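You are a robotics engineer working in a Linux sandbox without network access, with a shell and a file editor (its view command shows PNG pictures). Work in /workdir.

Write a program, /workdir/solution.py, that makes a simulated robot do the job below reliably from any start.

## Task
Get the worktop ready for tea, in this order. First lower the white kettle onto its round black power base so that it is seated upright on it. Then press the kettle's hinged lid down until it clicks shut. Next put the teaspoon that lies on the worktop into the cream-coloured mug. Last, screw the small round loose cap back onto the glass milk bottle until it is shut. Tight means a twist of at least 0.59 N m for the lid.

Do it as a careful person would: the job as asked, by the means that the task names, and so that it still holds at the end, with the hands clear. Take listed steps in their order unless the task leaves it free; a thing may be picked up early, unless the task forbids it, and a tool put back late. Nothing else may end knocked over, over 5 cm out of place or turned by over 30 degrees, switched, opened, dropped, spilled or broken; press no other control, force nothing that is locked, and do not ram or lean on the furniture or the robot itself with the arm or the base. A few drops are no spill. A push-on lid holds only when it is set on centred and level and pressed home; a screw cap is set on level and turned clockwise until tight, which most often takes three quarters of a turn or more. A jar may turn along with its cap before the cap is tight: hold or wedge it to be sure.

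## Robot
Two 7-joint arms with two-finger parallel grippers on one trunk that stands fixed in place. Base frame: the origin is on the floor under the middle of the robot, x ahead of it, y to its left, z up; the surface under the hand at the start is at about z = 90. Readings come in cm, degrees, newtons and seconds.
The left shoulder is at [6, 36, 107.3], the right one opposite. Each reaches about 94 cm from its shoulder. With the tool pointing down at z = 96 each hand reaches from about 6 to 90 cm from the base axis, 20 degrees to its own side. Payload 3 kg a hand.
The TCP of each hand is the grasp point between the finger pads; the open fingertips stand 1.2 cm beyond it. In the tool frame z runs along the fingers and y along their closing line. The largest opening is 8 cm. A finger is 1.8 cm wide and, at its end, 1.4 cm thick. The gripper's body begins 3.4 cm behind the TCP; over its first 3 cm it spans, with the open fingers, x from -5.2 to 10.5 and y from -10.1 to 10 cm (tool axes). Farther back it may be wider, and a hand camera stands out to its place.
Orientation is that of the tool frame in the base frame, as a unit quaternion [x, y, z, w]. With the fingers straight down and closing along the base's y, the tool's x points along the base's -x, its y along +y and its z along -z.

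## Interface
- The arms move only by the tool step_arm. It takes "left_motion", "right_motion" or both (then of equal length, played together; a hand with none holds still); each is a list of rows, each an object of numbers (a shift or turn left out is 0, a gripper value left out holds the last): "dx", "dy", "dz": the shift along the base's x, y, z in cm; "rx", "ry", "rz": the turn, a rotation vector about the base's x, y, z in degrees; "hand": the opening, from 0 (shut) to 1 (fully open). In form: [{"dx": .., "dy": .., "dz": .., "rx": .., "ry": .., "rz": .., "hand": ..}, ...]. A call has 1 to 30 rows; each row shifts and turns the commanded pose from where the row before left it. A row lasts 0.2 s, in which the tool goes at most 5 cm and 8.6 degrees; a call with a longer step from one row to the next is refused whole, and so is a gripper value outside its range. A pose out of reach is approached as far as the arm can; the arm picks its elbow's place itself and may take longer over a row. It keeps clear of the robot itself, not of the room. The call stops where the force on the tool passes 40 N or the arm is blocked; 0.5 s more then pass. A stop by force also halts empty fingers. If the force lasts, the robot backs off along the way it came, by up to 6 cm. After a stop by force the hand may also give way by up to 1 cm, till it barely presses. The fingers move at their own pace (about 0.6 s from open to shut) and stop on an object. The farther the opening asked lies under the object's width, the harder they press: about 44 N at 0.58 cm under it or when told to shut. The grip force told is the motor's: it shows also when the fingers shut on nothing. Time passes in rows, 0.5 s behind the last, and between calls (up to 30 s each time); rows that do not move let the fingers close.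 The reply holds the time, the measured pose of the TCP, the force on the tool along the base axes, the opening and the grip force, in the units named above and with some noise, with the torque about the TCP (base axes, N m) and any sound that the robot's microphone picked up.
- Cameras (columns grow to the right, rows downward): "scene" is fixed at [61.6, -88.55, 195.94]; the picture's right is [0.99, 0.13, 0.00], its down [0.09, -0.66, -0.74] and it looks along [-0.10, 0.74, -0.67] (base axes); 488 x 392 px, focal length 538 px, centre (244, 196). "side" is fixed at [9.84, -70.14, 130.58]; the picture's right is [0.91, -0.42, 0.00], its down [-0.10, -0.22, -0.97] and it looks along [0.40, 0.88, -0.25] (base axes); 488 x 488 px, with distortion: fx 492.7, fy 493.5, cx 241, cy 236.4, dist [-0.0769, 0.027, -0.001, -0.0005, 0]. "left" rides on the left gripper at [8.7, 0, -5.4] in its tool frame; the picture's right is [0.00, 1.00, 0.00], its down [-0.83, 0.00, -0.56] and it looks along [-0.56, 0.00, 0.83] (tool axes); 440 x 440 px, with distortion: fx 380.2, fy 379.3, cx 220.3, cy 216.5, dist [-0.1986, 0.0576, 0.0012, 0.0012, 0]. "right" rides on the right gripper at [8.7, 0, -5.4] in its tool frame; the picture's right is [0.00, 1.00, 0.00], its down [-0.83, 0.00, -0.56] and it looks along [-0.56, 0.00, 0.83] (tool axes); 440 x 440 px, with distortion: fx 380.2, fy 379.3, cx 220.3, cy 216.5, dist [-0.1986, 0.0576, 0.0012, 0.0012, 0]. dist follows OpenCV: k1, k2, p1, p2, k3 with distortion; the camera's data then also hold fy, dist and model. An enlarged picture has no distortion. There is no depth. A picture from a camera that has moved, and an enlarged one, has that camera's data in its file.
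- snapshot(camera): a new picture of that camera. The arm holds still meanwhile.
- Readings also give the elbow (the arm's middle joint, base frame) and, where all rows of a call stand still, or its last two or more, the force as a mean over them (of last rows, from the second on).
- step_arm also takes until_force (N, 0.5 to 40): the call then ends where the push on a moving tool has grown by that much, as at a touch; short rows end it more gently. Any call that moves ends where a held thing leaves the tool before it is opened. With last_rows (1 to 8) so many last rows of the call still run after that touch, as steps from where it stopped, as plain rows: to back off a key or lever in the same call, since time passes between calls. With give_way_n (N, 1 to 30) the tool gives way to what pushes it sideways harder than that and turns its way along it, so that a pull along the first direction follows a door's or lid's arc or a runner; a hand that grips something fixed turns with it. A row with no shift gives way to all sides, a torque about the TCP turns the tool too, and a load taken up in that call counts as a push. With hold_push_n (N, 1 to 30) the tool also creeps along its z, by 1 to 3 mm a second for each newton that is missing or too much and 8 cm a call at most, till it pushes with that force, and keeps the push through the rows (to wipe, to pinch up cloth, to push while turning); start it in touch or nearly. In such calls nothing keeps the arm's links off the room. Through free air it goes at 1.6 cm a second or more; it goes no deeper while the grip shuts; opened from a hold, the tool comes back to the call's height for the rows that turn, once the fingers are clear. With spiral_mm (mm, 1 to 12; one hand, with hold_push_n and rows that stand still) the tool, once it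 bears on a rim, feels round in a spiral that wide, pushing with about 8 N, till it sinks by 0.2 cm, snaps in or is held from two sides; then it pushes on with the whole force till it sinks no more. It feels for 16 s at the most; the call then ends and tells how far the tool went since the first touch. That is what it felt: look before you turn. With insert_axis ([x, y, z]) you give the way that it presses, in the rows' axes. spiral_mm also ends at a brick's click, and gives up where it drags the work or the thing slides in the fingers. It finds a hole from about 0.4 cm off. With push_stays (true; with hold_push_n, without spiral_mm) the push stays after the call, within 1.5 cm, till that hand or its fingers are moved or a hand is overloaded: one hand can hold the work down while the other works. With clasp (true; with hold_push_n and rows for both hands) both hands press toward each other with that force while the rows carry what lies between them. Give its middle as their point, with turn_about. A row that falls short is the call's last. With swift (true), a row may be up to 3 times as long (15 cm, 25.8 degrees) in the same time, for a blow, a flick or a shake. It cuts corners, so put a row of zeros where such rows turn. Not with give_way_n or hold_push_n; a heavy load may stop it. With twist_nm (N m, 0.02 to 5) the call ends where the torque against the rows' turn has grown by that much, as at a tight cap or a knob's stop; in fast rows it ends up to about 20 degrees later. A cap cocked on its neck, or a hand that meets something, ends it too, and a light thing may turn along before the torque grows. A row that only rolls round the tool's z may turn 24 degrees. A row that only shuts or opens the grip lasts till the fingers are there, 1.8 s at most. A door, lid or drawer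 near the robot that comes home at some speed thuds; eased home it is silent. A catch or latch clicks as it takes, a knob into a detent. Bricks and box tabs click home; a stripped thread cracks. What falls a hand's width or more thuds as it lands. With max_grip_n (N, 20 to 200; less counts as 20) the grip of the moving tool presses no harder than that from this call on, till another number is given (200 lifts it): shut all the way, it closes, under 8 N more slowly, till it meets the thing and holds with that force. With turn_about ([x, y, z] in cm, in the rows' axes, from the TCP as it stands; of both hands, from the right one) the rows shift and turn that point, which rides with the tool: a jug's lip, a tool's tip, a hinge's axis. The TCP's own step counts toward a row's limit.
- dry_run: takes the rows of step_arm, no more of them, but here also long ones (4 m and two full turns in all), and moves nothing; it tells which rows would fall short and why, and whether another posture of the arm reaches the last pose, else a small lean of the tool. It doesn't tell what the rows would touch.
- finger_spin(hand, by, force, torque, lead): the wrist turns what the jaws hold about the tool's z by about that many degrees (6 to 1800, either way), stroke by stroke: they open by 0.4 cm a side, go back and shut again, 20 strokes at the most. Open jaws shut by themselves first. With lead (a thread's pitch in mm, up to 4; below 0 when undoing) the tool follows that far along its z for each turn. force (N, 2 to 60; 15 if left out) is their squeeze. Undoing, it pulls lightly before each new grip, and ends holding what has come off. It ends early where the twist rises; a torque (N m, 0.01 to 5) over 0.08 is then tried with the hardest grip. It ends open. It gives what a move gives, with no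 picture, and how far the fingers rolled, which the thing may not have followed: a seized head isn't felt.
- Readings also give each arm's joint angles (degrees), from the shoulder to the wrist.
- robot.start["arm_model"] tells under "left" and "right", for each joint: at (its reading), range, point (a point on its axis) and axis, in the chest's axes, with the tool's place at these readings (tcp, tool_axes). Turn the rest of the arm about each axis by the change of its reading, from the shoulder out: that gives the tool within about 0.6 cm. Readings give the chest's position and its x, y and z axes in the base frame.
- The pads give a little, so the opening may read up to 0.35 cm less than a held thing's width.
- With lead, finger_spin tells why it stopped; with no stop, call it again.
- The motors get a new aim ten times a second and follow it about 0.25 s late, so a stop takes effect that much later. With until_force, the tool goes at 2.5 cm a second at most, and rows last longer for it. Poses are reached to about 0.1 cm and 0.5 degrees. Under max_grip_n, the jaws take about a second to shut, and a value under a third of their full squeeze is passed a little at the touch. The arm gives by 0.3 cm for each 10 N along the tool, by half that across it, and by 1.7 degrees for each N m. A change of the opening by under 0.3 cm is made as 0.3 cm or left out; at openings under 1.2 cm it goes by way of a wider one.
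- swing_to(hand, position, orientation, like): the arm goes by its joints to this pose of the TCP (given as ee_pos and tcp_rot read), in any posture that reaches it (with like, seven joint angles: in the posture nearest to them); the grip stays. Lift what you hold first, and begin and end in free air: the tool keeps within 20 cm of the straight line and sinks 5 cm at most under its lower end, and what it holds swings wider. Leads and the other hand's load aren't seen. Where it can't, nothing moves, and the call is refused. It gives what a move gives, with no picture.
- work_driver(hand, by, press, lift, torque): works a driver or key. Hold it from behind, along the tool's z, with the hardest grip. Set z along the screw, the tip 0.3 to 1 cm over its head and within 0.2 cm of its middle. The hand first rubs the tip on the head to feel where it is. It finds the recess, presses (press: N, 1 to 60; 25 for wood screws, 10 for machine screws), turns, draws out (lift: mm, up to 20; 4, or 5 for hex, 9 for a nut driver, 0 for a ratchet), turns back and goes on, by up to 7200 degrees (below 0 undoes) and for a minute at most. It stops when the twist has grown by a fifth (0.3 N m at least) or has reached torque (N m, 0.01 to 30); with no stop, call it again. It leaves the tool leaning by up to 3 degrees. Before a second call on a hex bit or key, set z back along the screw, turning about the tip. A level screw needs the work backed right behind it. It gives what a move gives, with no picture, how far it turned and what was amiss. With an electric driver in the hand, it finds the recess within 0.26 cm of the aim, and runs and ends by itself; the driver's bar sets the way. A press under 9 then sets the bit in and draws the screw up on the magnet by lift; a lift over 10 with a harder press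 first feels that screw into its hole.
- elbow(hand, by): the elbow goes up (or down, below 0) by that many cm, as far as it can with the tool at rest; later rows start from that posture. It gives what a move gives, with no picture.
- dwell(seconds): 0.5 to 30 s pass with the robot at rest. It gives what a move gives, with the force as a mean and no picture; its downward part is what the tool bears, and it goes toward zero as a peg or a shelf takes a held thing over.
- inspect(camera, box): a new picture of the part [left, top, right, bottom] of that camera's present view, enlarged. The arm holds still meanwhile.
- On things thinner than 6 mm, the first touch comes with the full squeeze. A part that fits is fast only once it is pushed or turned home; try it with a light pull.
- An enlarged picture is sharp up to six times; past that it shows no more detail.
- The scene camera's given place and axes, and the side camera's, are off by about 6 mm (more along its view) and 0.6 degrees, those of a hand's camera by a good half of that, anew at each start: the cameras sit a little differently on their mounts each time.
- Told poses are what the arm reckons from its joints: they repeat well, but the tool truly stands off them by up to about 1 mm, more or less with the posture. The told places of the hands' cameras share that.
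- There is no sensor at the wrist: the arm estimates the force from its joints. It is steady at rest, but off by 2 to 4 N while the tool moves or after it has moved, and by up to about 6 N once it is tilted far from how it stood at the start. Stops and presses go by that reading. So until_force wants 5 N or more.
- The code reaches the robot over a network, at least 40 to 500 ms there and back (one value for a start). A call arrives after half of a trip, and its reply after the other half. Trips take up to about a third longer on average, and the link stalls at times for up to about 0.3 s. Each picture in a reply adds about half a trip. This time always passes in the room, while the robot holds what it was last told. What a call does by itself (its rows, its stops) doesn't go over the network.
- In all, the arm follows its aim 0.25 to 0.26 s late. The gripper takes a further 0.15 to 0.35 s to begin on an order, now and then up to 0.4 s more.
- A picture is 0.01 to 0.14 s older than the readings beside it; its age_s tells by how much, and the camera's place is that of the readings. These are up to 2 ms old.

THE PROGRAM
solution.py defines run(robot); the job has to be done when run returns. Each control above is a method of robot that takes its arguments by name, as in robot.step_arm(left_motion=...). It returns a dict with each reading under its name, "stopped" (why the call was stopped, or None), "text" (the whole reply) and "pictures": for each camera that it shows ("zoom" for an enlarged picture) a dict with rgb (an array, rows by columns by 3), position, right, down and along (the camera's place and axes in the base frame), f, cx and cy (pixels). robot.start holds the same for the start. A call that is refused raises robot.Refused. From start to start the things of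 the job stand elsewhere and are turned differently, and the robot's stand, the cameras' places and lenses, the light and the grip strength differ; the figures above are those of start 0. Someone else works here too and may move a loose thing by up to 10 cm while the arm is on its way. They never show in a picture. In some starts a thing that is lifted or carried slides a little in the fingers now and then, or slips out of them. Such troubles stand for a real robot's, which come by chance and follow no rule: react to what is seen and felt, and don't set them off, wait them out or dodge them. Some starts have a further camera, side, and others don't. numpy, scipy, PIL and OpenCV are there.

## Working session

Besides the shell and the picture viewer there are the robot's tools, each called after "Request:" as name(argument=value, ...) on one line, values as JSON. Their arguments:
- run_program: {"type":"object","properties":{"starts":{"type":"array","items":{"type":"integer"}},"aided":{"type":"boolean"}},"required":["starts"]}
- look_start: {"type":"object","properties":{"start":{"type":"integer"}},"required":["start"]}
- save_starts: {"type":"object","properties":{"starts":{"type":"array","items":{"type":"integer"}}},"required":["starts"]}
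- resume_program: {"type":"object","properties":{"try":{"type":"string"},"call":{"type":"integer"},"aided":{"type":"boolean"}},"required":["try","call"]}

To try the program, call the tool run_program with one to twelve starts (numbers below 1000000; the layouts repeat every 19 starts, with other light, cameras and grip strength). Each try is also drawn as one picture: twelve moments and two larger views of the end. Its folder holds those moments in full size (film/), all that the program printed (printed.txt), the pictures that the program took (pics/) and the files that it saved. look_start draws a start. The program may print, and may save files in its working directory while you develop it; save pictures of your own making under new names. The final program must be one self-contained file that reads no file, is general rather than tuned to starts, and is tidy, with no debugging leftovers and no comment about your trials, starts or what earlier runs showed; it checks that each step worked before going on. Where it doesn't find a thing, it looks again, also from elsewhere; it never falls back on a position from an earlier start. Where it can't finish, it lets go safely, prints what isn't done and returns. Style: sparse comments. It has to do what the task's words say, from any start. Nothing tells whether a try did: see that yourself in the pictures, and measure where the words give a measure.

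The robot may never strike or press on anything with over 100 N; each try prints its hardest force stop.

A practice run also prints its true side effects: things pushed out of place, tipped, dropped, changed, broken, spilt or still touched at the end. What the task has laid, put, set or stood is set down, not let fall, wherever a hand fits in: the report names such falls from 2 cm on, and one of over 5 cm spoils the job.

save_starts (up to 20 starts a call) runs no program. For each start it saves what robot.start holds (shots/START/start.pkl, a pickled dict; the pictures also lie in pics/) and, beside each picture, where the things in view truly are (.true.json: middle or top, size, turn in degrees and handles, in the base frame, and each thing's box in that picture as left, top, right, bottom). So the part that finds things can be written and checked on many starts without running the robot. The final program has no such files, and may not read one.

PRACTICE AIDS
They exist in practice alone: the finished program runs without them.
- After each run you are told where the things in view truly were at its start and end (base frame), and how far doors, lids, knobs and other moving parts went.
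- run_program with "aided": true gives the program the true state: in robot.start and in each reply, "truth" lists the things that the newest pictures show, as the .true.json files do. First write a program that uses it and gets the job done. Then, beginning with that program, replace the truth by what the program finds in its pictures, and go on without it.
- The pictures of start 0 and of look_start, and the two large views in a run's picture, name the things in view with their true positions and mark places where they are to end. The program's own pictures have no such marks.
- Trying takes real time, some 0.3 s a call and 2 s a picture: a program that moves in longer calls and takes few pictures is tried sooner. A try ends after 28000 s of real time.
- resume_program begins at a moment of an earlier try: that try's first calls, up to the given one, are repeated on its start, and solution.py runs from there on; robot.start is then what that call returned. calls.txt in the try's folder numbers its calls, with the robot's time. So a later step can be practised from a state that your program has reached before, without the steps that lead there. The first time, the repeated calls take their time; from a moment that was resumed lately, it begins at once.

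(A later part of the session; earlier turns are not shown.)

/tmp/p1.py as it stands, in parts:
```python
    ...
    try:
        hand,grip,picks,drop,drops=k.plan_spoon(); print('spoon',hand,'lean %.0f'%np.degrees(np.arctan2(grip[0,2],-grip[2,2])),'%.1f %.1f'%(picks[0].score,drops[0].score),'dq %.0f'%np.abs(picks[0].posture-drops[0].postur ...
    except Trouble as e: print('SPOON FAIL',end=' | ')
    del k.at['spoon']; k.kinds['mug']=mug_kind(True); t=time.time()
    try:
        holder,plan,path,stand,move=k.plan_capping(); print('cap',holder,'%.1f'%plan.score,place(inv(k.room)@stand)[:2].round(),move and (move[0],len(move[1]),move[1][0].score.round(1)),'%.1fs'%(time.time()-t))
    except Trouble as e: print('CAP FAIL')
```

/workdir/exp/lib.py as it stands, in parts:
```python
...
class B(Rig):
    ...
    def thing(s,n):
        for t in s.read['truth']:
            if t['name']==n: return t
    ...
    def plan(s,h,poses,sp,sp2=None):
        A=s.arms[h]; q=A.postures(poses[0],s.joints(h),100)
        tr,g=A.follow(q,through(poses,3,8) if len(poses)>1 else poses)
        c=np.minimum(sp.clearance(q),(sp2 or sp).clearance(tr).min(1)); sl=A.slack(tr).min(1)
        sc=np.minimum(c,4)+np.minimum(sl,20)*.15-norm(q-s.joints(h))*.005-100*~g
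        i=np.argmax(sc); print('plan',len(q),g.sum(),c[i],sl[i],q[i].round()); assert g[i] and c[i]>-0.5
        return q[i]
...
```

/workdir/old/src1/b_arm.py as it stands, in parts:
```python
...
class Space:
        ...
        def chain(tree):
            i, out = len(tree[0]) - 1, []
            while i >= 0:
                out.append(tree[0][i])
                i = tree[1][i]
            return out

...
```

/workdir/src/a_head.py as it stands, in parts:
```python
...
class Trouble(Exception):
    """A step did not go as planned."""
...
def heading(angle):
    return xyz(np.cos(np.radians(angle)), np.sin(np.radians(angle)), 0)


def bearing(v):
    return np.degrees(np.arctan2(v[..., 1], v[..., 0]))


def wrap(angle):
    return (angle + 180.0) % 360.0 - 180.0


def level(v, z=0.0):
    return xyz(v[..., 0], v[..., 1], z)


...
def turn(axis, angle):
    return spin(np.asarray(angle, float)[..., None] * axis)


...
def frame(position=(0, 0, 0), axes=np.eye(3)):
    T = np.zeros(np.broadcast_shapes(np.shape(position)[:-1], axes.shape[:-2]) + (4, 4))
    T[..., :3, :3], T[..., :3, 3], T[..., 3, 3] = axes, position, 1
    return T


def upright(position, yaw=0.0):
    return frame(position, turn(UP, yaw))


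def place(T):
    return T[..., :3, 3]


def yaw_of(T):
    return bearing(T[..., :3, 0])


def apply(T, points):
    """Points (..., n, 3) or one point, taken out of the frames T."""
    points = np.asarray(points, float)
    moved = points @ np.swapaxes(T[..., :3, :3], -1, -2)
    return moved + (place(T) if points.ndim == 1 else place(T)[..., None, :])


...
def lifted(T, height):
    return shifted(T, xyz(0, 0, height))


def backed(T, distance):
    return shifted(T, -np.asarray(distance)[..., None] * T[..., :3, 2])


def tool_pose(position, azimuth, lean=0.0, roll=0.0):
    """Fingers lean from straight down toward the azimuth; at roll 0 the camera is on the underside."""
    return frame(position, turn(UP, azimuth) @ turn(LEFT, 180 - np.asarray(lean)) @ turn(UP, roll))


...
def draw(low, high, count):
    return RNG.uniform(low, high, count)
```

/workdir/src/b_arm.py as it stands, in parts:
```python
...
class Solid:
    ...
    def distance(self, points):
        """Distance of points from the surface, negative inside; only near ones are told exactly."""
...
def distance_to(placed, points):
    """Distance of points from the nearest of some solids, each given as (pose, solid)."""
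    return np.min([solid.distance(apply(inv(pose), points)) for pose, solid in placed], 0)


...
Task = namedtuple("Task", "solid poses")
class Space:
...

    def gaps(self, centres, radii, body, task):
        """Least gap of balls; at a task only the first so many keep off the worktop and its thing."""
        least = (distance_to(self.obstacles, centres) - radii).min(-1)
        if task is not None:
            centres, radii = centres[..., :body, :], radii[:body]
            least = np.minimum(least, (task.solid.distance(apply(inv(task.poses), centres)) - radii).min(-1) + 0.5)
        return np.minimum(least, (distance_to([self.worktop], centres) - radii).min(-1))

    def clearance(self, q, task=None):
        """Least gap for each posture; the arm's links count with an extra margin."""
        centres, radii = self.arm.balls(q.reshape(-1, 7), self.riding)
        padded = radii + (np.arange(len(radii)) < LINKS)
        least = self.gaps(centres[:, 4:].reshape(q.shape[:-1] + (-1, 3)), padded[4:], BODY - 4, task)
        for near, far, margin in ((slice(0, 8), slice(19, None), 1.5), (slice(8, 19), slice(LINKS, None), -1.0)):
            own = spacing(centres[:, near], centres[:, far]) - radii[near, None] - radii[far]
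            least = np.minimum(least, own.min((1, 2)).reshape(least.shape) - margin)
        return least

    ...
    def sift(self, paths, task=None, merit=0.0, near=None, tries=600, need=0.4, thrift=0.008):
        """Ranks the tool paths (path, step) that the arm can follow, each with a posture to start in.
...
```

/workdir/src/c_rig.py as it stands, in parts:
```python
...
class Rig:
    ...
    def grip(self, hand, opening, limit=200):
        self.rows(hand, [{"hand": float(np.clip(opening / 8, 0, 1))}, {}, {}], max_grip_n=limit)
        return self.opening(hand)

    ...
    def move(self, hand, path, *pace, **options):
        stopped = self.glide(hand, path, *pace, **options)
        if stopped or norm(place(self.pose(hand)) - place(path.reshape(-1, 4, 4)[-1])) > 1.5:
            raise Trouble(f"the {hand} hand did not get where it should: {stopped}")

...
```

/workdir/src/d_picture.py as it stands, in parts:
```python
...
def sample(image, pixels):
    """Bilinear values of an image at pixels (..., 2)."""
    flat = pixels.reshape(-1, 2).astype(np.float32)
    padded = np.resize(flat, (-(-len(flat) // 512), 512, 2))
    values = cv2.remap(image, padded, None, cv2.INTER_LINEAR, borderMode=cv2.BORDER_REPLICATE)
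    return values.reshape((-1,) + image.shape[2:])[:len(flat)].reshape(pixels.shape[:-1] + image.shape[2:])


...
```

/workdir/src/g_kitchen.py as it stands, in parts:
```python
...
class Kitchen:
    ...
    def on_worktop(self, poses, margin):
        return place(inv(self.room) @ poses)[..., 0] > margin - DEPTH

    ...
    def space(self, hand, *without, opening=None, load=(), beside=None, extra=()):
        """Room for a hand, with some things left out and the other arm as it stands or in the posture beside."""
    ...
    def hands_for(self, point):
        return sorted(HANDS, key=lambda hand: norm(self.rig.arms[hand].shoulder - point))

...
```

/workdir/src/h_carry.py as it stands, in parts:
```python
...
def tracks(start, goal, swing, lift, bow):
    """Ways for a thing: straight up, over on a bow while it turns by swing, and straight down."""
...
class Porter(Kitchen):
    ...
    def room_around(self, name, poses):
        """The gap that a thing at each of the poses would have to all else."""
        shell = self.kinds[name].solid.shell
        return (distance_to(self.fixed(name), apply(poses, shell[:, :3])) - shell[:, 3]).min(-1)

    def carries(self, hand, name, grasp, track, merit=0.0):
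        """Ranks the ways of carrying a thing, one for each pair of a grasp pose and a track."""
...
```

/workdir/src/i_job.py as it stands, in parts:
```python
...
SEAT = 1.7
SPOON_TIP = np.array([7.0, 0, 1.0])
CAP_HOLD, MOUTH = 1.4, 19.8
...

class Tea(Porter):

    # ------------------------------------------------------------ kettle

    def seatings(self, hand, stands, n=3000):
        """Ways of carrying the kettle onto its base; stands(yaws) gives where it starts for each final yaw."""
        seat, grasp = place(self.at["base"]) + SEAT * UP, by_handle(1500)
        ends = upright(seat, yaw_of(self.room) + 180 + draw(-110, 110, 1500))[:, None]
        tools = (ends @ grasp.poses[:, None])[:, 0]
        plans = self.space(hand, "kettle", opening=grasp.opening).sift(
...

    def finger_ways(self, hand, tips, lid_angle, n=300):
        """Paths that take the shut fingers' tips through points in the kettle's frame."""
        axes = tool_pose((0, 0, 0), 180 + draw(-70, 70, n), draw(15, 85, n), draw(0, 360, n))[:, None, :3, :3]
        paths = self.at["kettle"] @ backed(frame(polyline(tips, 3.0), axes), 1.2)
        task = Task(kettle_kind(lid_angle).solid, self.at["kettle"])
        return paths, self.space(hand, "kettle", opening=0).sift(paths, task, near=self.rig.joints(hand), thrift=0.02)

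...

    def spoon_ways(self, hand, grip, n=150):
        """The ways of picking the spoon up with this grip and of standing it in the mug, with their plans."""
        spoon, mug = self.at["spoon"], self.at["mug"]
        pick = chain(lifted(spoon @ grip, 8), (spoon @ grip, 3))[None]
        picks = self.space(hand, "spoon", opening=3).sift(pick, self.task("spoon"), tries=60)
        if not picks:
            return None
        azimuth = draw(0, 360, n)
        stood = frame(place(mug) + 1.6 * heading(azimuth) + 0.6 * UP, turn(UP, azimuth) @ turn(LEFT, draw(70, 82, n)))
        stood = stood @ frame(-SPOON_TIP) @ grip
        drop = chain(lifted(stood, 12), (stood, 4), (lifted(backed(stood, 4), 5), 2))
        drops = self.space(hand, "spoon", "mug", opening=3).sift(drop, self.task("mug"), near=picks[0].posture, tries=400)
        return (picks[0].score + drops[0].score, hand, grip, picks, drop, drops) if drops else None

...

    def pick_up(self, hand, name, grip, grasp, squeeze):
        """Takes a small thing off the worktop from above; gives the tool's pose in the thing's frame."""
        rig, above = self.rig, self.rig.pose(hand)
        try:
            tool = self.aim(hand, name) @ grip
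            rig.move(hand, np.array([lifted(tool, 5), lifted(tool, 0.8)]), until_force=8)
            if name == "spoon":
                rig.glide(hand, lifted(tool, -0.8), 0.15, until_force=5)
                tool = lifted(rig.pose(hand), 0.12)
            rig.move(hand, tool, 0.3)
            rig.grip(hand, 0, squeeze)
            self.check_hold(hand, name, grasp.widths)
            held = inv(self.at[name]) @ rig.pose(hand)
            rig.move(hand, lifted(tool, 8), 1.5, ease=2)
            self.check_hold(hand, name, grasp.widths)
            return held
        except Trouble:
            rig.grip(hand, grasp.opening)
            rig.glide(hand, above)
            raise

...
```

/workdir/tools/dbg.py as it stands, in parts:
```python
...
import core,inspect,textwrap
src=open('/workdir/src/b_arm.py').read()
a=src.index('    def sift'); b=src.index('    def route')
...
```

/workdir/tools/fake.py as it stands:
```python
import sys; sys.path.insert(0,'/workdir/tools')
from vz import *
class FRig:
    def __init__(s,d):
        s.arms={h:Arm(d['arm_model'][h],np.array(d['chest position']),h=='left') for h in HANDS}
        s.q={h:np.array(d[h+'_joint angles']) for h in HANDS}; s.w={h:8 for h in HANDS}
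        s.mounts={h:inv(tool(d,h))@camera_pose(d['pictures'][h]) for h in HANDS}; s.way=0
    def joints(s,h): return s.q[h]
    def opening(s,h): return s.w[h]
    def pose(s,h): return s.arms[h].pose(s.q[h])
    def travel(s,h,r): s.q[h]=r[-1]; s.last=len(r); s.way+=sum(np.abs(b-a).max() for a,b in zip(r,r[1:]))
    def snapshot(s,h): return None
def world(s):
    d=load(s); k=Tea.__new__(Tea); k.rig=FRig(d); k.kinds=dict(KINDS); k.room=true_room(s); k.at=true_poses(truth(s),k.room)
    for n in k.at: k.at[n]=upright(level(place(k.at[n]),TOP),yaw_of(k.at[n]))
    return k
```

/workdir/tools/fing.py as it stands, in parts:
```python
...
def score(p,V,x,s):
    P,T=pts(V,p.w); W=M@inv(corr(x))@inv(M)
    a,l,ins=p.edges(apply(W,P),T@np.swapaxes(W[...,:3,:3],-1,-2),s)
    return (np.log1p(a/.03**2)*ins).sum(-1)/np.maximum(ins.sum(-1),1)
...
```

```bash
cd /workdir; python3 - <<'E'
s=open('/workdir/src/b_arm.py').read()
a=s.index('    def gaps'); b=s.index('    def clearance')
s=s[:a]+'''    def gaps(self, centres, radii, body, task):
        """Least gap of balls; at a task only the first so many keep off the worktop and its thing.

        Gaps to these two count for more, as their places are known best."""
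        least = (distance_to(self.obstacles, centres) - radii).min(-1)
        if task is not None:
            centres, radii = centres[..., :body, :], radii[:body]
            least = np.minimum(least, 2.5 * (task.solid.distance(apply(inv(task.poses), centres)) - radii).min(-1) + 0.5)
        return np.minimum(least, 1.5 * (distance_to([self.worktop], centres) - radii).min(-1))

'''+s[b:]
open('/workdir/src/b_arm.py','w').write(s)

s=open('/workdir/src/i_job.py').read()
s=s.replace("def finger_ways(self, hand, tips, lid_angle, n=300):","def finger_ways(self, hand, tips, lid_angle, n=600):")
s=s.replace("180 + draw(-70, 70, n), draw(15, 85, n)","180 + draw(-1, 1, n) * (100 if lid_angle else 180), draw(15, 80, n)")
a=s.index('    def spoon_ways'); b=s.index('    def pick_up')
s=s[:a]+'''    def spoon_picks(self, hand, spoons, grips, merit=0.0):
        paths = chain(lifted(spoons @ grips, 8), (spoons @ grips, 3))
        task = Task(KINDS["spoon"].solid, spoons[..., None, :, :])
        return self.space(hand, "spoon", opening=SPOON_OPENING).sift(paths, task, merit)

    def spoon_drops(self, hand, grip, near, n=200):
        """Paths that stand the spoon in the mug, bowl first, and then leave it; with their plans."""
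        azimuth = draw(0, 360, n)
        tips = frame(place(self.at["mug"]) + 1.6 * heading(azimuth) + 0.6 * UP, turn(UP, azimuth) @ turn(LEFT, draw(70, 82, n)))
        tools = tips @ frame(-SPOON_TIP) @ grip
        paths = chain(lifted(tools, 12), (tools, 4), (lifted(backed(tools, 4), 5), 2))
        return paths, self.space(hand, "spoon", "mug", opening=3).sift(paths, self.task("mug"), near=near, tries=400)

    def plan_spoon(self, n=600):
        """The hand, its grip and its plan for picking the spoon up so that it can go into the mug."""
        along, lean = draw(-5, -3, n), draw(0, 45, n)
        grips = spoon_grips(along, lean, 0)
        merit = -0.03 * np.abs(lean - 25) - 0.4 * np.abs(along + 3.6)
        picks = [(hand, plan) for hand in HANDS for plan in self.spoon_picks(hand, self.at["spoon"], grips, merit)[:40:4]]
        options = []
        for hand, pick in picks:
            drops = self.spoon_drops(hand, grips[pick.index], pick.posture)[1]
            options += [(pick.score + drop.score, hand, grips[pick.index], pick) for drop in drops[:1]]
        return max(options, key=lambda option: option[0])[1:] if options else None

    def spoon_shifts(self, n=2000):
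        """The hand and its plans for laying a hemmed-in spoon where it can be gripped well."""
        spoon = self.at["spoon"]
        goals = upright(place(spoon) + level(RNG.normal(0, 12, (n, 3))), draw(0, 360, n))
        goals = goals[(self.room_around("spoon", goals) > 4) & self.on_worktop(goals, 10)]
        for hand in self.hands_for(place(spoon)):
            plans = self.spoon_picks(hand, goals, spoon_grips(-3.6, np.full(len(goals), 25), 0))[:40]
            if plans:
                ends, skew = np.resize(goals[[plan.index for plan in plans]], (n, 4, 4)), draw(-35, 35, n)
                grasp = Grasp(lifted(spoon_grips(draw(-2, 1.5, n), draw(-55, 55, n), skew), 0.2), 4.0, SPOON_WIDTHS)
                swing = wrap(yaw_of(ends) - yaw_of(spoon) - skew)
                track = tracks(spoon, place(ends), swing, np.full(n, 3.0), RNG.normal(0, 0.2, n))
                plans = self.carries(hand, "spoon", grasp, track, -0.03 * np.abs(skew))
            if plans:
                return hand, plans
        raise Trouble("there is no way to take the spoon")

'''+s[b:]
s=s.replace('''class Tea(Porter):
''','''def spoon_grips(along, lean, skew):
    """Tool poses in the spoon's frame, with the fingertips just over the worktop."""
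    height = 0.1 + 1.2 * np.cos(np.radians(lean)) + 0.9 * np.abs(np.sin(np.radians(lean)))
    aside = 1.0 * np.sin(np.radians(lean))[:, None] * heading(skew)
    return tool_pose(xyz(along + 0.4, 0, height) - aside, skew, lean, RNG.choice([0, 180], len(lean)))


class Tea(Porter):
''')
s=s.replace("SPOON_TIP = np.array([7.0, 0, 1.0])","SPOON_TIP, SPOON_OPENING, SPOON_WIDTHS = np.array([7.0, 0, 1.0]), 3.0, (0.25, 1.4)")
open('/workdir/src/i_job.py','w').write(s)
s=open('/tmp/p1.py').read()
a=s.index("    try:\n        hand,grip"); b=s.index("    del k.at['spoon']")
s=s[:a]+'''    r=k.plan_spoon()
    if not r:
        try:
            hand,p=k.spoon_shifts(); print('SHIFT',hand,len(p),'%.1f'%p[0].score,end=' '); k.at['spoon']=p[0].track[-1]@upright((0,0,0),bearing(p[0].grasp.poses[:3,1]*np.sign(p[0].grasp.poses[1,1]))-90); r=k.plan_spoon()
        except Trouble: pass
    if r: hand,grip,pick=r; print('spoon',hand,'lean %.0f'%np.degrees(np.arctan2(grip[0,2],-grip[2,2])),'%.1f'%(pick.score),'%.1fs'%(time.time()-t),end=' | ')
    else: print('SPOON FAIL',end=' | ')
'''+s[b:]
s=s.replace("move[1][0].score.round(1)","int(move[1][0].score)")
open('/tmp/p1.py','w').write(s)
E
export OMP_NUM_THREADS=1 OPENBLAS_NUM_THREADS=1; (python3 /tmp/p1.py 0 1 2 3 4 5 6 7 8 9 > /tmp/o1 2>&1 &  python3 /tmp/p1.py 10 11 12 13 14 15 16 17 18 > /tmp/o2 2>&1; wait); cat /tmp/o1 /tmp/o2 | cut -d'|' -f3-
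```

```text
 turn 57 4.0 12.6 yaw [114. -32.] seat 242 7.3 22.4s | lift 3.8 yaw -88 route 5 | lid 119 110 | spoon right lean 25 6.0 4.2s | cap left 2.7 [-63. -86.] ('right', 178, 7) 3.0s
 turn 26 4.0 12.0 yaw [100. -86.] seat 54 7.0 23.3s | lift 3.8 yaw -104 route 6 | lid 208 18 | spoon right lean 23 6.0 3.4s | cap left 3.3 [-62. -53.] ('left', 575, 5) 3.2s
 turn 338 4.0 11.8 yaw [  3. -31.] seat 362 7.0 24.0s | lift 3.8 yaw -90 route 5 | lid 297 225 | spoon right lean 6 4.4 3.3s | cap left 2.8 [-61. -92.] ('right', 142, 6) 3.6s
 turn 28 4.0 13.3 yaw [ 82. -65.] seat 261 7.4 22.3s | lift 3.8 yaw -91 route 3 | lid 171 114 | spoon right lean 30 6.0 3.7s | cap right 3.3 [-62. -58.] ('left', 192, 6) 2.5s
 lift 7.8 yaw -94 route 2 | lid 226 134 | spoon right lean 4 5.1 3.3s | cap right 3.5 [-65. -42.] ('left', 146, 5) 2.7s
 turn 74 4.0 9.3 yaw [130. -74.] seat 315 6.3 13.2s | lift 3.8 yaw 164 route 6 | lid 267 349 | spoon right lean 22 6.1 3.3s | cap right 2.9 [-66. -84.] ('left', 346, 7) 2.5s
 turn 422 4.0 13.8 yaw [-27. -57.] seat 143 6.7 20.5s | lift 7.8 yaw -99 route 5 | lid 170 67 | spoon left lean 23 6.2 3.9s | cap right 3.5 [-65. -59.] ('right', 380, 8) 2.9s
 lift 3.8 yaw -167 route 3 | lid 75 0 | SHIFT right 564 7.2 spoon right lean 25 6.0 5.7s | cap left 5.4 [-40. -65.] False 1.1s
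 turn 25 4.0 12.7 yaw [117.   2.] seat 203 6.8 19.4s | lift 3.8 yaw -92 route 3 | lid 196 86 | spoon left lean 27 6.2 4.1s | cap left 3.1 [-56. -43.] ('left', 323, 8) 2.8s
 lift 7.8 yaw -175 route 2 | lid 155 0 | spoon right lean 31 5.5 3.9s | cap left 3.3 [-66. -51.] ('left', 288, 7) 2.8s
 lift 3.8 yaw 163 route 2 | lid 149 0 | spoon left lean 29 6.0 4.2s | cap left 4.0 [-63. -62.] ('right', 742, 8) 3.7s
 turn 61 4.0 12.6 yaw [112. -64.] seat 160 7.0 19.3s | lift 3.8 yaw -86 route 5 | lid 30 13 | spoon left lean 26 6.1 3.7s | cap right 3.3 [-62. -56.] ('right', 172, 8) 2.9s
 turn 81 4.0 12.8 yaw [ 76. -55.] seat 333 7.1 23.9s | lift 7.8 yaw -102 route 4 | lid 103 31 | spoon right lean 25 4.3 3.2s | cap right 3.3 [-57. -52.] ('left', 541, 6) 3.4s
 lift 3.8 yaw -107 route 4 | lid 132 46 | spoon right lean 25 6.1 3.1s | cap left 2.7 [-65. -84.] ('right', 207, 6) 5.5s
 turn 92 4.0 12.7 yaw [ 70. -70.] seat 171 7.3 14.3s | lift 3.8 yaw -76 route 7 | lid 126 104 | SHIFT right 445 6.6 spoon right lean 23 6.0 5.1s | cap right 3.2 [-63. -47.] ('left', 343, 6) 2.2s
 lift 3.8 yaw -92 route 2 | lid 348 169 | spoon left lean 26 3.3 1.8s | cap right 3.0 [-64. -91.] ('left', 536, 7) 3.4s
 lift 7.8 yaw -84 route 3 | lid 191 121 | spoon left lean 10 3.5 4.4s | cap left 1.9 [-54. -42.] ('left', 220, 7) 4.6s
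 lift 3.8 yaw -92 route 3 | lid 303 129 | spoon left lean 25 6.1 4.3s | cap left 3.3 [-65. -66.] ('right', 258, 7) 2.3s
 lift 11.0 yaw -107 route 2 | lid 134 53 | spoon left lean 9 5.6 2.8s | cap right 7.3 [-64. -54.] False 1.2s
```

Request:
run_program(starts=[0], aided=true)

```text
start 0: the program crashed; ended at 15 s after 12 calls; force stops 0; side effects: none; picture: runs/016_start0/film.png
truly, at the start (base frame, cm): kettle middle [48.3, 34.6, 99.8], turned 114.0 degrees; kettle base top [85.2, 36.8, 91.7], turned 149.0 degrees; kettle lid middle [47.4, 36.5, 115.6], turned to 81.8 degrees (shut 0.0, open 82.0); teaspoon middle [44.7, -17.2, 90.7], turned -94.0 degrees; mug middle [41.9, 8.4, 94.7], turned -83.0 degrees; glass milk bottle middle [71.6, 1.5, 99.4], turned 88.0 degrees; crockery cupboard light button middle [83.4, -3.0, 140.6], slid to -0.0 (shut 0.0, open 0.2)
truly, at the end (base frame, cm): kettle middle [48.3, 34.6, 99.8], turned 114.0 degrees; kettle base top [85.2, 36.8, 91.7], turned 149.0 degrees; kettle lid middle [47.4, 36.5, 115.6], turned to 81.8 degrees (shut 0.0, open 82.0); teaspoon middle [44.7, -17.2, 90.7], turned -94.0 degrees; mug middle [41.9, 8.4, 94.7], turned -83.0 degrees; glass milk bottle middle [71.6, 1.5, 99.4], turned 88.0 degrees; crockery cupboard light button middle [83.4, -3.0, 140.6], slid to -0.0 (shut 0.0, open 0.2); kitchen scale tare button middle [66.9, 9.5, 91.9], slid to -0.0 (shut 0.0, open 0.2); lid middle [55.0, -17.0, 90.6], turned -90.0 degrees; kitchen scale middle [75.5, 15.0, 90.9], turned -90.0 degrees
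truly, parts that move: kettle lid turns from 0 (shut) to 82 (open) degrees: 81.8 at the start, 81.8 to 81.8 on the way, 81.8 at the end; crockery cupboard light button slides from 0 (shut) to 2 (open) mm: -0 at the start, -0 to -0 on the way, -0 at the end; kettle switch turns from 0 (shut) to 14 (open) degrees: 0 at the start, 0 to 0 on the way, 0 at the end; dial turns from 0 (shut) to 355 (open) degrees: 0 at the start, 0 to 0 on the way, 0 at the end; kitchen scale tare button slides from 0 (shut) to 2 (open) mm: -0 at the start, -0 to -0 on the way, -0 at the end; left crockery cupboard door turns from 0 (shut) to 108 (open) degrees: 0 at the start, 0 to 0 on the way, 0 at the end
  File "solution.py", line 1511, in run
    print("missing", tea.survey("basin", "scale", "timer", "kettle", "base", "mug", "bottle", "cap", "spoon"))
                     ~~~~~~~~~~^^^^^^^^^^^^^^^^^^^^^^^^^^^^^^^^^^^^^^^^^^^^^^^^^^^^^^^^^^^^^^^^^^^^^^^^^^^^^^
  File "solution.py", line 1551, in <lambda>
    setattr(cls, name, lambda self, *a, **k: f(old, self, *a, **k))
                                             ~^^^^^^^^^^^^^^^^^^^^
  File "solution.py", line 1594, in _
    r = old(self, *a)
  File "solution.py", line 1007, in survey
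    missing = [name for name in names if name not in self.at and not self.recognise(chart, name)]
                                                                     ~~~~~~~~~~~~~~^^^^^^^^^^^^^
  File "solution.py", line 988, in recognise
    pose, score = find(chart, self.kinds[name], self.room, self.placed(name))
                  ~~~~^^^^^^^^^^^^^^^^^^^^^^^^^^^^^^^^^^^^^^^^^^^^^^^^^^^^^^^
  File "solution.py", line 1617, in find
    pose, score = _find(chart, kind, *a, **k)
                  ~~~~~^^^^^^^^^^^^^^^^^^^^^^
  File "solution.py", line 909, in find
    pose = fit(chart.pictures, kind, pose, others, 0.8)
  File "solution.py", line 895, in fit
    return settle(pictures, kind.outline, pose, others + [(pose, kind.solid)], reach, 7.0 * kind.turns)
  File "solution.py", line 809, in settle
    total, seen = picture.strength(trials, *traced(picture, outline, pose, placed),
                  ~~~~~~~~~~~~~~~~^^^^^^^^^^^^^^^^^^^^^^^^^^^^^^^^^^^^^^^^^^^^^^^^^
                                   step * picture.scale(place(pose)))
                                   ^^^^^^^^^^^^^^^^^^^^^^^^^^^^^^^^^^
  File "solution.py", line 599, in strength
    across, _, seen = self.edges(apply(poses, points), tangents @ np.swapaxes(poses[..., :3, :3], -1, -2), width)
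                      ~~~~~~~~~~^^^^^^^^^^^^^^^^^^^^^^^^^^^^^^^^^^^^^^^^^^^^^^^^^^^^^^^^^^^^^^^^^^^^^^^^^^^^^^^^^
  File "solution.py", line 593, in edges
    xx, xy, yy = np.moveaxis(sample(self.tensors[sigma], pixels), -1, 0)
                             ~~~~~~^^^^^^^^^^^^^^^^^^^^^^^^^^^^^
  File "solution.py", line 530, in sample
    values = cv2.remap(image, padded, None, cv2.INTER_LINEAR, borderMode=cv2.BORDER_REPLICATE)
cv2.error: OpenCV(4.12.0) /io/opencv/modules/imgproc/src/imgwarp.cpp:1703: error: (-215:Assertion failed) !_map1.empty() in function 'remap'
```

```bash
cd /workdir; wc -l src/*; sed -i 's/padded = np.resize(flat, (-(-len(flat) \/\/ 512), 512, 2))/padded = np.resize(flat, (len(flat) \/\/ 512 + 1, 512, 2))/' src/d_picture.py; tools/build.sh truth; cat runs/016_start0/printed.txt | head -20; ls runs/016_start0 runs/016_start0/pics
```

```text
  161 src/a_head.py
  261 src/b_arm.py
   90 src/c_rig.py
  132 src/d_picture.py
  136 src/e_things.py
  131 src/f_find.py
  122 src/g_kitchen.py
  171 src/h_carry.py
  313 src/i_job.py
 1517 total
1688 solution.py
[  0.0 #2 p2] room [109.25  56.85  90.  ] 0.28647889756541156
[  3.5 #3 p2] reach left n 137 score 10.7 [  5.  -9.  -7.  91.  -2. 118.  -5.] off 4.1
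[  6.0 #5 p3] reach left n 86 score 9.6 [  9.  13.   1.  65. -18. 101. -15.] off 2.4
[  9.0 #7 p4] reach left n 122 score 9.4 [ 10.   6.   9.  79.  21. 115.  31.] off 1.5
[ 11.8 #9 p5] reach right n 230 score 9.5 [ 19.  -0. -13.  82.  43.  92.  67.] off 0.5
[ 14.1 #11 p6] reach right n 258 score 10.6 [  7.   2. -13.  80.  35. 114.  74.] off 5.4
[ 14.1 #12 p7] find basin 0.56 at [ 83.23 -36.29  90.     0.1 ]
Traceback (most recent call last):
  File "solution.py", line 1511, in run
    print("missing", tea.survey("basin", "scale", "timer", "kettle", "base", "mug", "bottle", "cap", "spoon"))
                     ~~~~~~~~~~^^^^^^^^^^^^^^^^^^^^^^^^^^^^^^^^^^^^^^^^^^^^^^^^^^^^^^^^^^^^^^^^^^^^^^^^^^^^^^
  File "solution.py", line 1551, in <lambda>
    setattr(cls, name, lambda self, *a, **k: f(old, self, *a, **k))
                                             ~^^^^^^^^^^^^^^^^^^^^
  File "solution.py", line 1594, in _
    r = old(self, *a)
runs/016_start0:
calls.txt
film
film.png
meta.json
pics
printed.txt
solution.py

runs/016_start0/pics:
000_left.json
000_left.png
000_right.json
000_right.png
000_scene.json
000_scene.png
000_side.json
000_side.png
001_left.json
001_left.png
002_right.json
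002_right.png
004_left.json
004_left.png
007_left.json
007_left.png
009_left.json
009_left.png
012_right.json
012_right.png
014_right.json
014_right.png
```

Request:
run_program(starts=[0], aided=true)

```text
start 0: the program ran to its end; ended at 429 s after 173 calls; force stops 0; side effects: none; picture: runs/017_start0/film.png
truly, at the start (base frame, cm): kettle middle [48.3, 34.6, 99.8], turned 114.0 degrees; kettle base top [85.2, 36.8, 91.7], turned 149.0 degrees; kettle lid middle [47.4, 36.5, 115.6], turned to 81.8 degrees (shut 0.0, open 82.0); teaspoon middle [44.7, -17.2, 90.7], turned -94.0 degrees; mug middle [41.9, 8.4, 94.7], turned -83.0 degrees; glass milk bottle middle [71.6, 1.5, 99.4], turned 88.0 degrees; crockery cupboard light button middle [83.4, -3.0, 140.6], slid to -0.0 (shut 0.0, open 0.2)
truly, at the end (base frame, cm): kettle middle [86.0, 33.7, 101.4], turned -74.0 degrees; kettle base top [85.2, 36.8, 91.7], turned 149.0 degrees; kettle lid middle [85.3, 36.4, 111.5], turned to -0.0 degrees (shut 0.0, open 82.0); teaspoon middle [40.6, 11.7, 96.9], turned -55.0 degrees; mug middle [41.9, 8.4, 94.7], turned -83.0 degrees; glass milk bottle middle [71.6, 1.6, 99.4], turned 85.0 degrees
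truly, parts that move: kettle lid turns from 0 (shut) to 82 (open) degrees: 81.8 at the start, -0 to 82 on the way, -0 at the end; crockery cupboard light button slides from 0 (shut) to 2 (open) mm: -0 at the start, -0 to -0 on the way, -0 at the end; kettle switch turns from 0 (shut) to 14 (open) degrees: 0 at the start, 0 to 0 on the way, 0 at the end; dial turns from 0 (shut) to 355 (open) degrees: 0 at the start, 0 to 0 on the way, 0 at the end; kitchen scale tare button slides from 0 (shut) to 2 (open) mm: -0 at the start, -0 to -0 on the way, -0 at the end; left crockery cupboard door turns from 0 (shut) to 108 (open) degrees: 0 at the start, 0 to 0 on the way, 0 at the end; top drawer slides from 0 (shut) to 475 (open) mm: 0 at the start, 0 to 0 on the way, 0 at the end; second drawer slides from 0 (shut) to 475 (open) mm: 0 at the start, 0 to 0 on the way, 0 at the end
 off 3.8
[302.8 #114 p25] confirm cap 0.59 err [-0.17  0.03  0.  ] yaw 0.0 tilt 0
[310.8 #117 p25] grip right 4.22 43.3 [ 55.   -16.93  91.45]
[327.3 #124 p26] reach right n 8 score 0.0 [  10.   52.   72.   57.  -49.   98. -187.] off 2.9
[327.3 #125 p27] confirm bottle 0.34 err [0.   0.07 0.  ] yaw -0.0 tilt 0
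[327.3 #126 p28] confirm cap 0.51 err [ 0.    0.08 -0.01] yaw -0.0 tilt 0
[334.7 #129 p29]     step_arm stopped: stopped in row 14 (right hand): the force on the tool changed by as much as was asked; the commanded pose now  heard: None
[334.7 #129 p29] set_down right -0.08 [1.2, -0.1, 1.6] [0.09, 0.04, 0.01] 4.22
cap -0.0799999999999983
twist 15 -0.09 [ 56.9   14.62 109.7 ] 4.22 [0.9, -0.3, 4.7]
twist 30 0.03 [ 56.89  14.63 109.68] 4.22 [2.0, -0.2, 5.1]
twist 45 -0.21 [ 56.89  14.63 109.67] 4.22 [1.7, -0.8, 6.5]
twist 60 -0.2 [ 56.88  14.66 109.64] 4.2 [1.1, -2.2, 7.3]
twist 75 -0.07 [ 56.89  14.64 109.63] 4.2 [0.3, -1.3, 5.2]
twist 90 0.03 [ 56.88  14.63 109.61] 4.2 [0.2, 0.8, 5.2]
twist 105 -0.02 [ 56.89  14.65 109.59] 4.2 [-0.4, -0.5, 4.5]
twist 120 -0.02 [ 56.89  14.65 109.55] 4.2 [1.0, -1.2, 4.4]
twist 135 -0.03 [ 56.89  14.65 109.53] 4.2 [2.0, 0.4, 5.8]
twist 150 -0.02 [ 56.89  14.66 109.52] 4.2 [2.6, -0.4, 6.1]
twist 165 -0.08 [ 56.92  14.66 109.5 ] 4.2 [0.6, -0.6, 5.2]
twist 180 0.12 [ 56.91  14.66 109.51] 4.2 [0.1, -1.2, 6.2]
twist 195 -0.17 [ 56.9   14.64 109.49] 4.2 [0.2, -0.9, 6.3]
twist 210 0.05 [ 56.87  14.63 109.47] 4.2 [1.5, -0.1, 7.3]
twist 225 -0.07 [ 56.88  14.64 109.43] 4.2 [1.5, -0.5, 5.5]
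twist 240 -0.21 [ 56.86  14.62 109.42] 4.2 [0.7, 0.9, 6.2]
twist 255 0.31 [ 56.89  14.66 109.4 ] 4.2 [1.8, -0.8, 6.2]
twist 260 0.43 [ 56.86  14.64 109.39] 4.2 [2.2, -0.7, 5.1]
twist 265 0.74 [ 56.84  14.64 109.39] 4.2 [0.6, -0.9, 6.0]
twist 270 0.82 [ 56.82  14.67 109.39] 4.2 [-1.4, -1.0, 4.4]
tight 0.865
[381.8 #156 p30] ===== return_bottle
[386.8 #158 p30] carry bottle left from [56.9 14.6 90. ] yaw [90. 87.] to [71.6  1.5 90. ] lift 3.2 grasp z [-0.83 -0.42 -0.36] [ 0.  0. 16.]
[397.7 #162 p30] reach left n 264 score 7.2 [  96.   73. -111.  152.  127.  117.   72.] off 4.3
[397.7 #163 p31] confirm bottle 0.46 err [ 0.05 -0.23  0.  ] yaw 0.0 tilt 0
[405.0 #165 p31] grip left 4.32 44.3 [ 56.84  14.68 106.06]
[417.7 #168 p31]     step_arm stopped: stopped in row 20 (left hand): the force on the tool changed by as much as was asked; the commanded pose now l heard: None
[417.7 #168 p31] set_down left 0.02 [2.5, -0.2, 0.5] [0.5, 0.17, -0.37] 4.32
```

```bash
cd /workdir; grep -v '^twist' runs/017_start0/printed.txt | cut -c1-170 | head -95
```

```text
[  0.0 #2 p2] room [109.25  56.85  90.  ] 0.28647889756541156
[  3.5 #3 p2] reach left n 137 score 10.7 [  5.  -9.  -7.  91.  -2. 118.  -5.] off 4.0
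[  6.8 #5 p3] reach left n 86 score 9.6 [  9.  13.   1.  65. -18. 101. -15.] off 2.4
[  9.9 #7 p4] reach left n 104 score 10.1 [  9.   8.  12.  73.   3. 121. -25.] off 1.5
[ 12.7 #9 p5] reach right n 222 score 9.5 [ 20.  -0. -15.  82.  43.  92.  67.] off 1.9
[ 15.2 #11 p6] reach right n 259 score 10.5 [ 17.  -2. -28.  90.  35. 113.  62.] off 7.6
[ 15.2 #12 p7] find basin 0.55 at [ 82.78 -36.22  90.     0.05]
[ 15.2 #12 p7] find scale 0.76 at [75.16 15.03 90.    0.05]
[ 15.2 #12 p7] find timer 0.82 err [-0.24  0.02  0.  ] yaw 0.0 tilt 0
[ 15.2 #12 p7] find kettle 0.61 err [-0.07  0.07  0.  ] yaw 0.5 tilt 0
[ 15.2 #12 p7] find base 0.71 err [-0.13  0.06  0.  ] yaw -0.0 tilt None
[ 15.2 #12 p7] find mug 0.69 err [-0.23 -0.06  0.  ] yaw 1.7 tilt 0
[ 15.2 #12 p7] find bottle 0.48 err [-0.13  0.12  0.  ] yaw -0.0 tilt 0
[ 15.2 #12 p7] find cap 0.62 err [0.14 0.06 0.  ] yaw 0.0 tilt 0
[ 15.2 #12 p7] find spoon 0.52 err [33.16 41.03  0.  ] yaw 97.1 tilt 0 XXX
[ 33.5 #14 p7] surveyed; room [109.45  56.91  90.  ] 0.04774648292756855 []
missing []
[ 33.5 #14 p7] ===== seat_kettle
[ 36.6 #15 p7] reach left n 75 score 8.5 [-0. 36. -6. 62. 20. 82. 41.] off 0.5
[ 36.6 #16 p8] find base 0.68 err [0.12 0.05 0.  ] yaw -0.0 tilt 0
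[ 40.0 #17 p8] reach left n 250 score 7.7 [ -4.  18.   5.  49.  11. 144.  21.] off 3.9
[ 40.0 #18 p9] find kettle 0.53 err [-0.03 -0.08  0.  ] yaw -0.4 tilt 0
[ 40.0 #18 p9] carry kettle left from [49.56 31.77 90.  ] yaw [114. -36.] to [50.93 27.46 90.  ] lift 2.2 grasp z [ 0.26  0.08 -0.96] [ 0.    6.05 17.9 ]
[ 62.2 #20 p9] reach left n 53 score 12.6 [-51. -37.  53. 123.  16.  92. 105.] off 1.3
[ 62.2 #21 p10] confirm kettle 0.37 err [ 0.57 -0.12  0.  ] yaw 3.1 tilt 0
[ 69.6 #23 p10] grip left 0.29 44.1 [ 44.02  29.35 107.89]
[ 86.5 #27 p10]     step_arm stopped: stopped in row 16 (left hand): the force on the tool changed by as much as was asked; the commanded pose now l heard: None
[ 86.5 #27 p10] set_down left 0.04 [-0.4, -0.9, -3.6] [0.68, 0.04, 0.12] 0.29
[ 95.9 #32 p10] reach left n 275 score 7.6 [  2. -26.  24. 106. -27.  92. -95.] off 0.9
[ 95.9 #33 p11] find kettle 0.49 err [0.03 0.18 0.  ] yaw -0.4 tilt 0
[ 95.9 #33 p11] carry kettle left from [50.89 27.52 90.  ] yaw [-36. -74.] to [85.2 36.8 91.7] lift 3.8 grasp z [-0.37  0.93  0.  ] [ 9.  0. 18.]
[109.3 #36 p11] reach left n 263 score 7.3 [  -2.   45.   63.  101.  -93.  142. -132.] off 2.3
[109.3 #37 p12] confirm kettle 0.63 err [0.01 0.11 0.  ] yaw -0.6 tilt 0
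[116.5 #39 p12] grip left 2.62 44.2 [ 58.23  22.19 107.96]
[129.7 #42 p12]     step_arm stopped: stopped in row 16 (left hand): the force on the tool changed by as much as was asked; the commanded pose now l heard: None
[129.7 #42 p12] set_down left -0.08 [1.6, -1.4, 2.7] [-0.67, 0.72, 0.21] 2.57
seat -0.0799999999999983
[135.5 #45 p13] confirm kettle 0.53 err [-0.    0.26  0.1 ] yaw 0.2 tilt 0
[135.5 #45 p13] ===== shut_lid
[138.2 #46 p13] grip left 0.0 33.4 [ 81.28  23.16 109.45]
[143.0 #49 p13] reach left n 154 score 5.1 [ -14.   53.   64.   61. -113.   83. -137.] off 0.3
[147.8 #50 p13]    truth: kettle lid 81.8 -> -0.0
[147.8 #50 p13]     step_arm stopped:  heard: click
[150.3 #51 p13] reach left n 154 score 27.6 [ -19.   57.   71.   39.  -83.   97. -106.] off 0.5
[154.6 #52 p13]     step_arm stopped: stopped in row 17 (left hand): the force on the tool changed by as much as was asked; the commanded pose now l heard: None
press stopped in row 17 (left hand): the force on the tool changed by as much as was asked; the commanded pose now lies on the row's line, as far along as the tool got [-
1
[157.5 #54 p13] reach left n 213 score 7.3 [ -24.   47.   75.   39.  -75.   96. -117.] off 2.5
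[157.5 #55 p14] find kettle 0.57 err [-0.05  0.37  0.  ] yaw 0.3 tilt 0
[157.5 #55 p14] ===== put_spoon
[161.8 #56 p14] reach left n 271 score 7.8 [ -0.  28.  64.  74. -40. 128. -54.] off 1.5
[161.8 #57 p15] find mug 0.68 err [0.11 0.15 0.  ] yaw -13.6 tilt 0
[170.2 #60 p15] reach right n 404 score 9.7 [-14.   4.  44. 111.  -7.  95.  -3.] off 8.5
[170.2 #61 p16] find spoon 0.51 err [-0.07 -0.19  0.  ] yaw -0.1 tilt 0
[189.9 #66 p16] reach right n 1 score 6.0 [131. -35. -85. 127. -48.  89. -16.] off 3.2
[189.9 #67 p17] confirm spoon 0.43 err [-0.04 -0.27  0.  ] yaw -0.2 tilt 0
[196.6 #69 p17]     step_arm stopped: stopped in row 6 (right hand): the force on the tool changed by as much as was asked; the commanded pose now l heard: None
[196.6 #69 p17] set_down right -0.05 [1.9, 0.0, -0.5] [0.02, 0.05, -0.11] 3.0
[199.7 #71 p17] grip right 0.72 44.1 [ 45.   -13.33  91.6 ]
[207.7 #76 p18] reach right n 150 score 5.6 [146. -70. -79. 116. -31.  58. -54.] off 0.3
[207.7 #77 p19] confirm mug -0.01 FAILED; expected err [0. 0. 0.] yaw 0.0 tilt 0
[216.4 #79 p19]     step_arm stopped: stopped in row 10 (right hand): the force on the tool changed by as much as was asked; the commanded pose now  heard: None
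[216.4 #79 p19] set_down right 0.09 [-0.8, -1.1, 1.6] [0.14, 0.04, -0.06] 0.72
spoon 0.09366716968065703
[221.5 #82 p20] ===== cap_bottle
[226.8 #85 p20] reach right n 450 score 9.8 [138. -36. -90. 114. -60.  93. -49.] off 1.7
[226.8 #86 p21] find cap 0.62 err [0.22 0.08 0.  ] yaw 0.0 tilt 0
[237.9 #89 p21] reach left n 257 score 7.8 [ 8.  7. 15. 76. 18. 94. 37.] off 5.5
[237.9 #90 p22] find bottle 0.54 err [-0.17 -0.    0.  ] yaw -0.0 tilt 0
[241.7 #91 p22] carry bottle left from [71.6  1.5 90. ] yaw [88. 90.] to [56.73 14.58 90.  ] lift 3.2 grasp z [-0.88 -0.37 -0.31] [ 0.  0. 16.]
[252.9 #94 p22] reach left n 285 score 7.2 [-103.  -35.  105.  116.  115.   78.   63.] off 0.4
[252.9 #95 p23] confirm bottle 0.49 err [-0.03 -0.02  0.  ] yaw 0.0 tilt 0
[260.6 #97 p23] grip left 4.3 43.7 [ 71.55   1.52 105.98]
[272.8 #100 p23]     step_arm stopped: stopped in row 18 (left hand): the force on the tool changed by as much as was asked; the commanded pose now l heard: None
[272.8 #100 p23] set_down left 0.10 [1.3, -0.2, -1.0] [0.49, 0.42, -0.12] 4.27
[285.8 #106 p23] reach left n 1 score 3.4 [ 43.  25. -55. 138. 101. 105.  29.] off 3.9
[285.8 #107 p24] confirm bottle 0.13 FAILED; expected err [-0.17 -0.02  0.  ] yaw -0.0 tilt 0
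[293.0 #109 p24] grip left 6.96 43.9 [56.79 15.17 97.03]
[302.8 #113 p24] reach right n 1 score 6.2 [ 100.   73. -100.  123.   70.   89.  -14.] off 3.8
[302.8 #114 p25] confirm cap 0.59 err [-0.17  0.03  0.  ] yaw 0.0 tilt 0
[310.8 #117 p25] grip right 4.22 43.3 [ 55.   -16.93  91.45]
[327.3 #124 p26] reach right n 8 score 0.0 [  10.   52.   72.   57.  -49.   98. -187.] off 2.9
[327.3 #125 p27] confirm bottle 0.34 err [0.   0.07 0.  ] yaw -0.0 tilt 0
[327.3 #126 p28] confirm cap 0.51 err [ 0.    0.08 -0.01] yaw -0.0 tilt 0
[334.7 #129 p29]     step_arm stopped: stopped in row 14 (right hand): the force on the tool changed by as much as was asked; the commanded pose now  heard: None
[334.7 #129 p29] set_down right -0.08 [1.2, -0.1, 1.6] [0.09, 0.04, 0.01] 4.22
cap -0.0799999999999983
tight 0.865
[381.8 #156 p30] ===== return_bottle
[386.8 #158 p30] carry bottle left from [56.9 14.6 90. ] yaw [90. 87.] to [71.6  1.5 90. ] lift 3.2 grasp z [-0.83 -0.42 -0.36] [ 0.  0. 16.]
[397.7 #162 p30] reach left n 264 score 7.2 [  96.   73. -111.  152.  127.  117.   72.] off 4.3
[397.7 #163 p31] confirm bottle 0.46 err [ 0.05 -0.23  0.  ] yaw 0.0 tilt 0
[405.0 #165 p31] grip left 4.32 44.3 [ 56.84  14.68 106.06]
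[417.7 #168 p31]     step_arm stopped: stopped in row 20 (left hand): the force on the tool changed by as much as was asked; the commanded pose now l heard: None
[417.7 #168 p31] set_down left 0.02 [2.5, -0.2, 0.5] [0.5, 0.17, -0.37] 4.32
```

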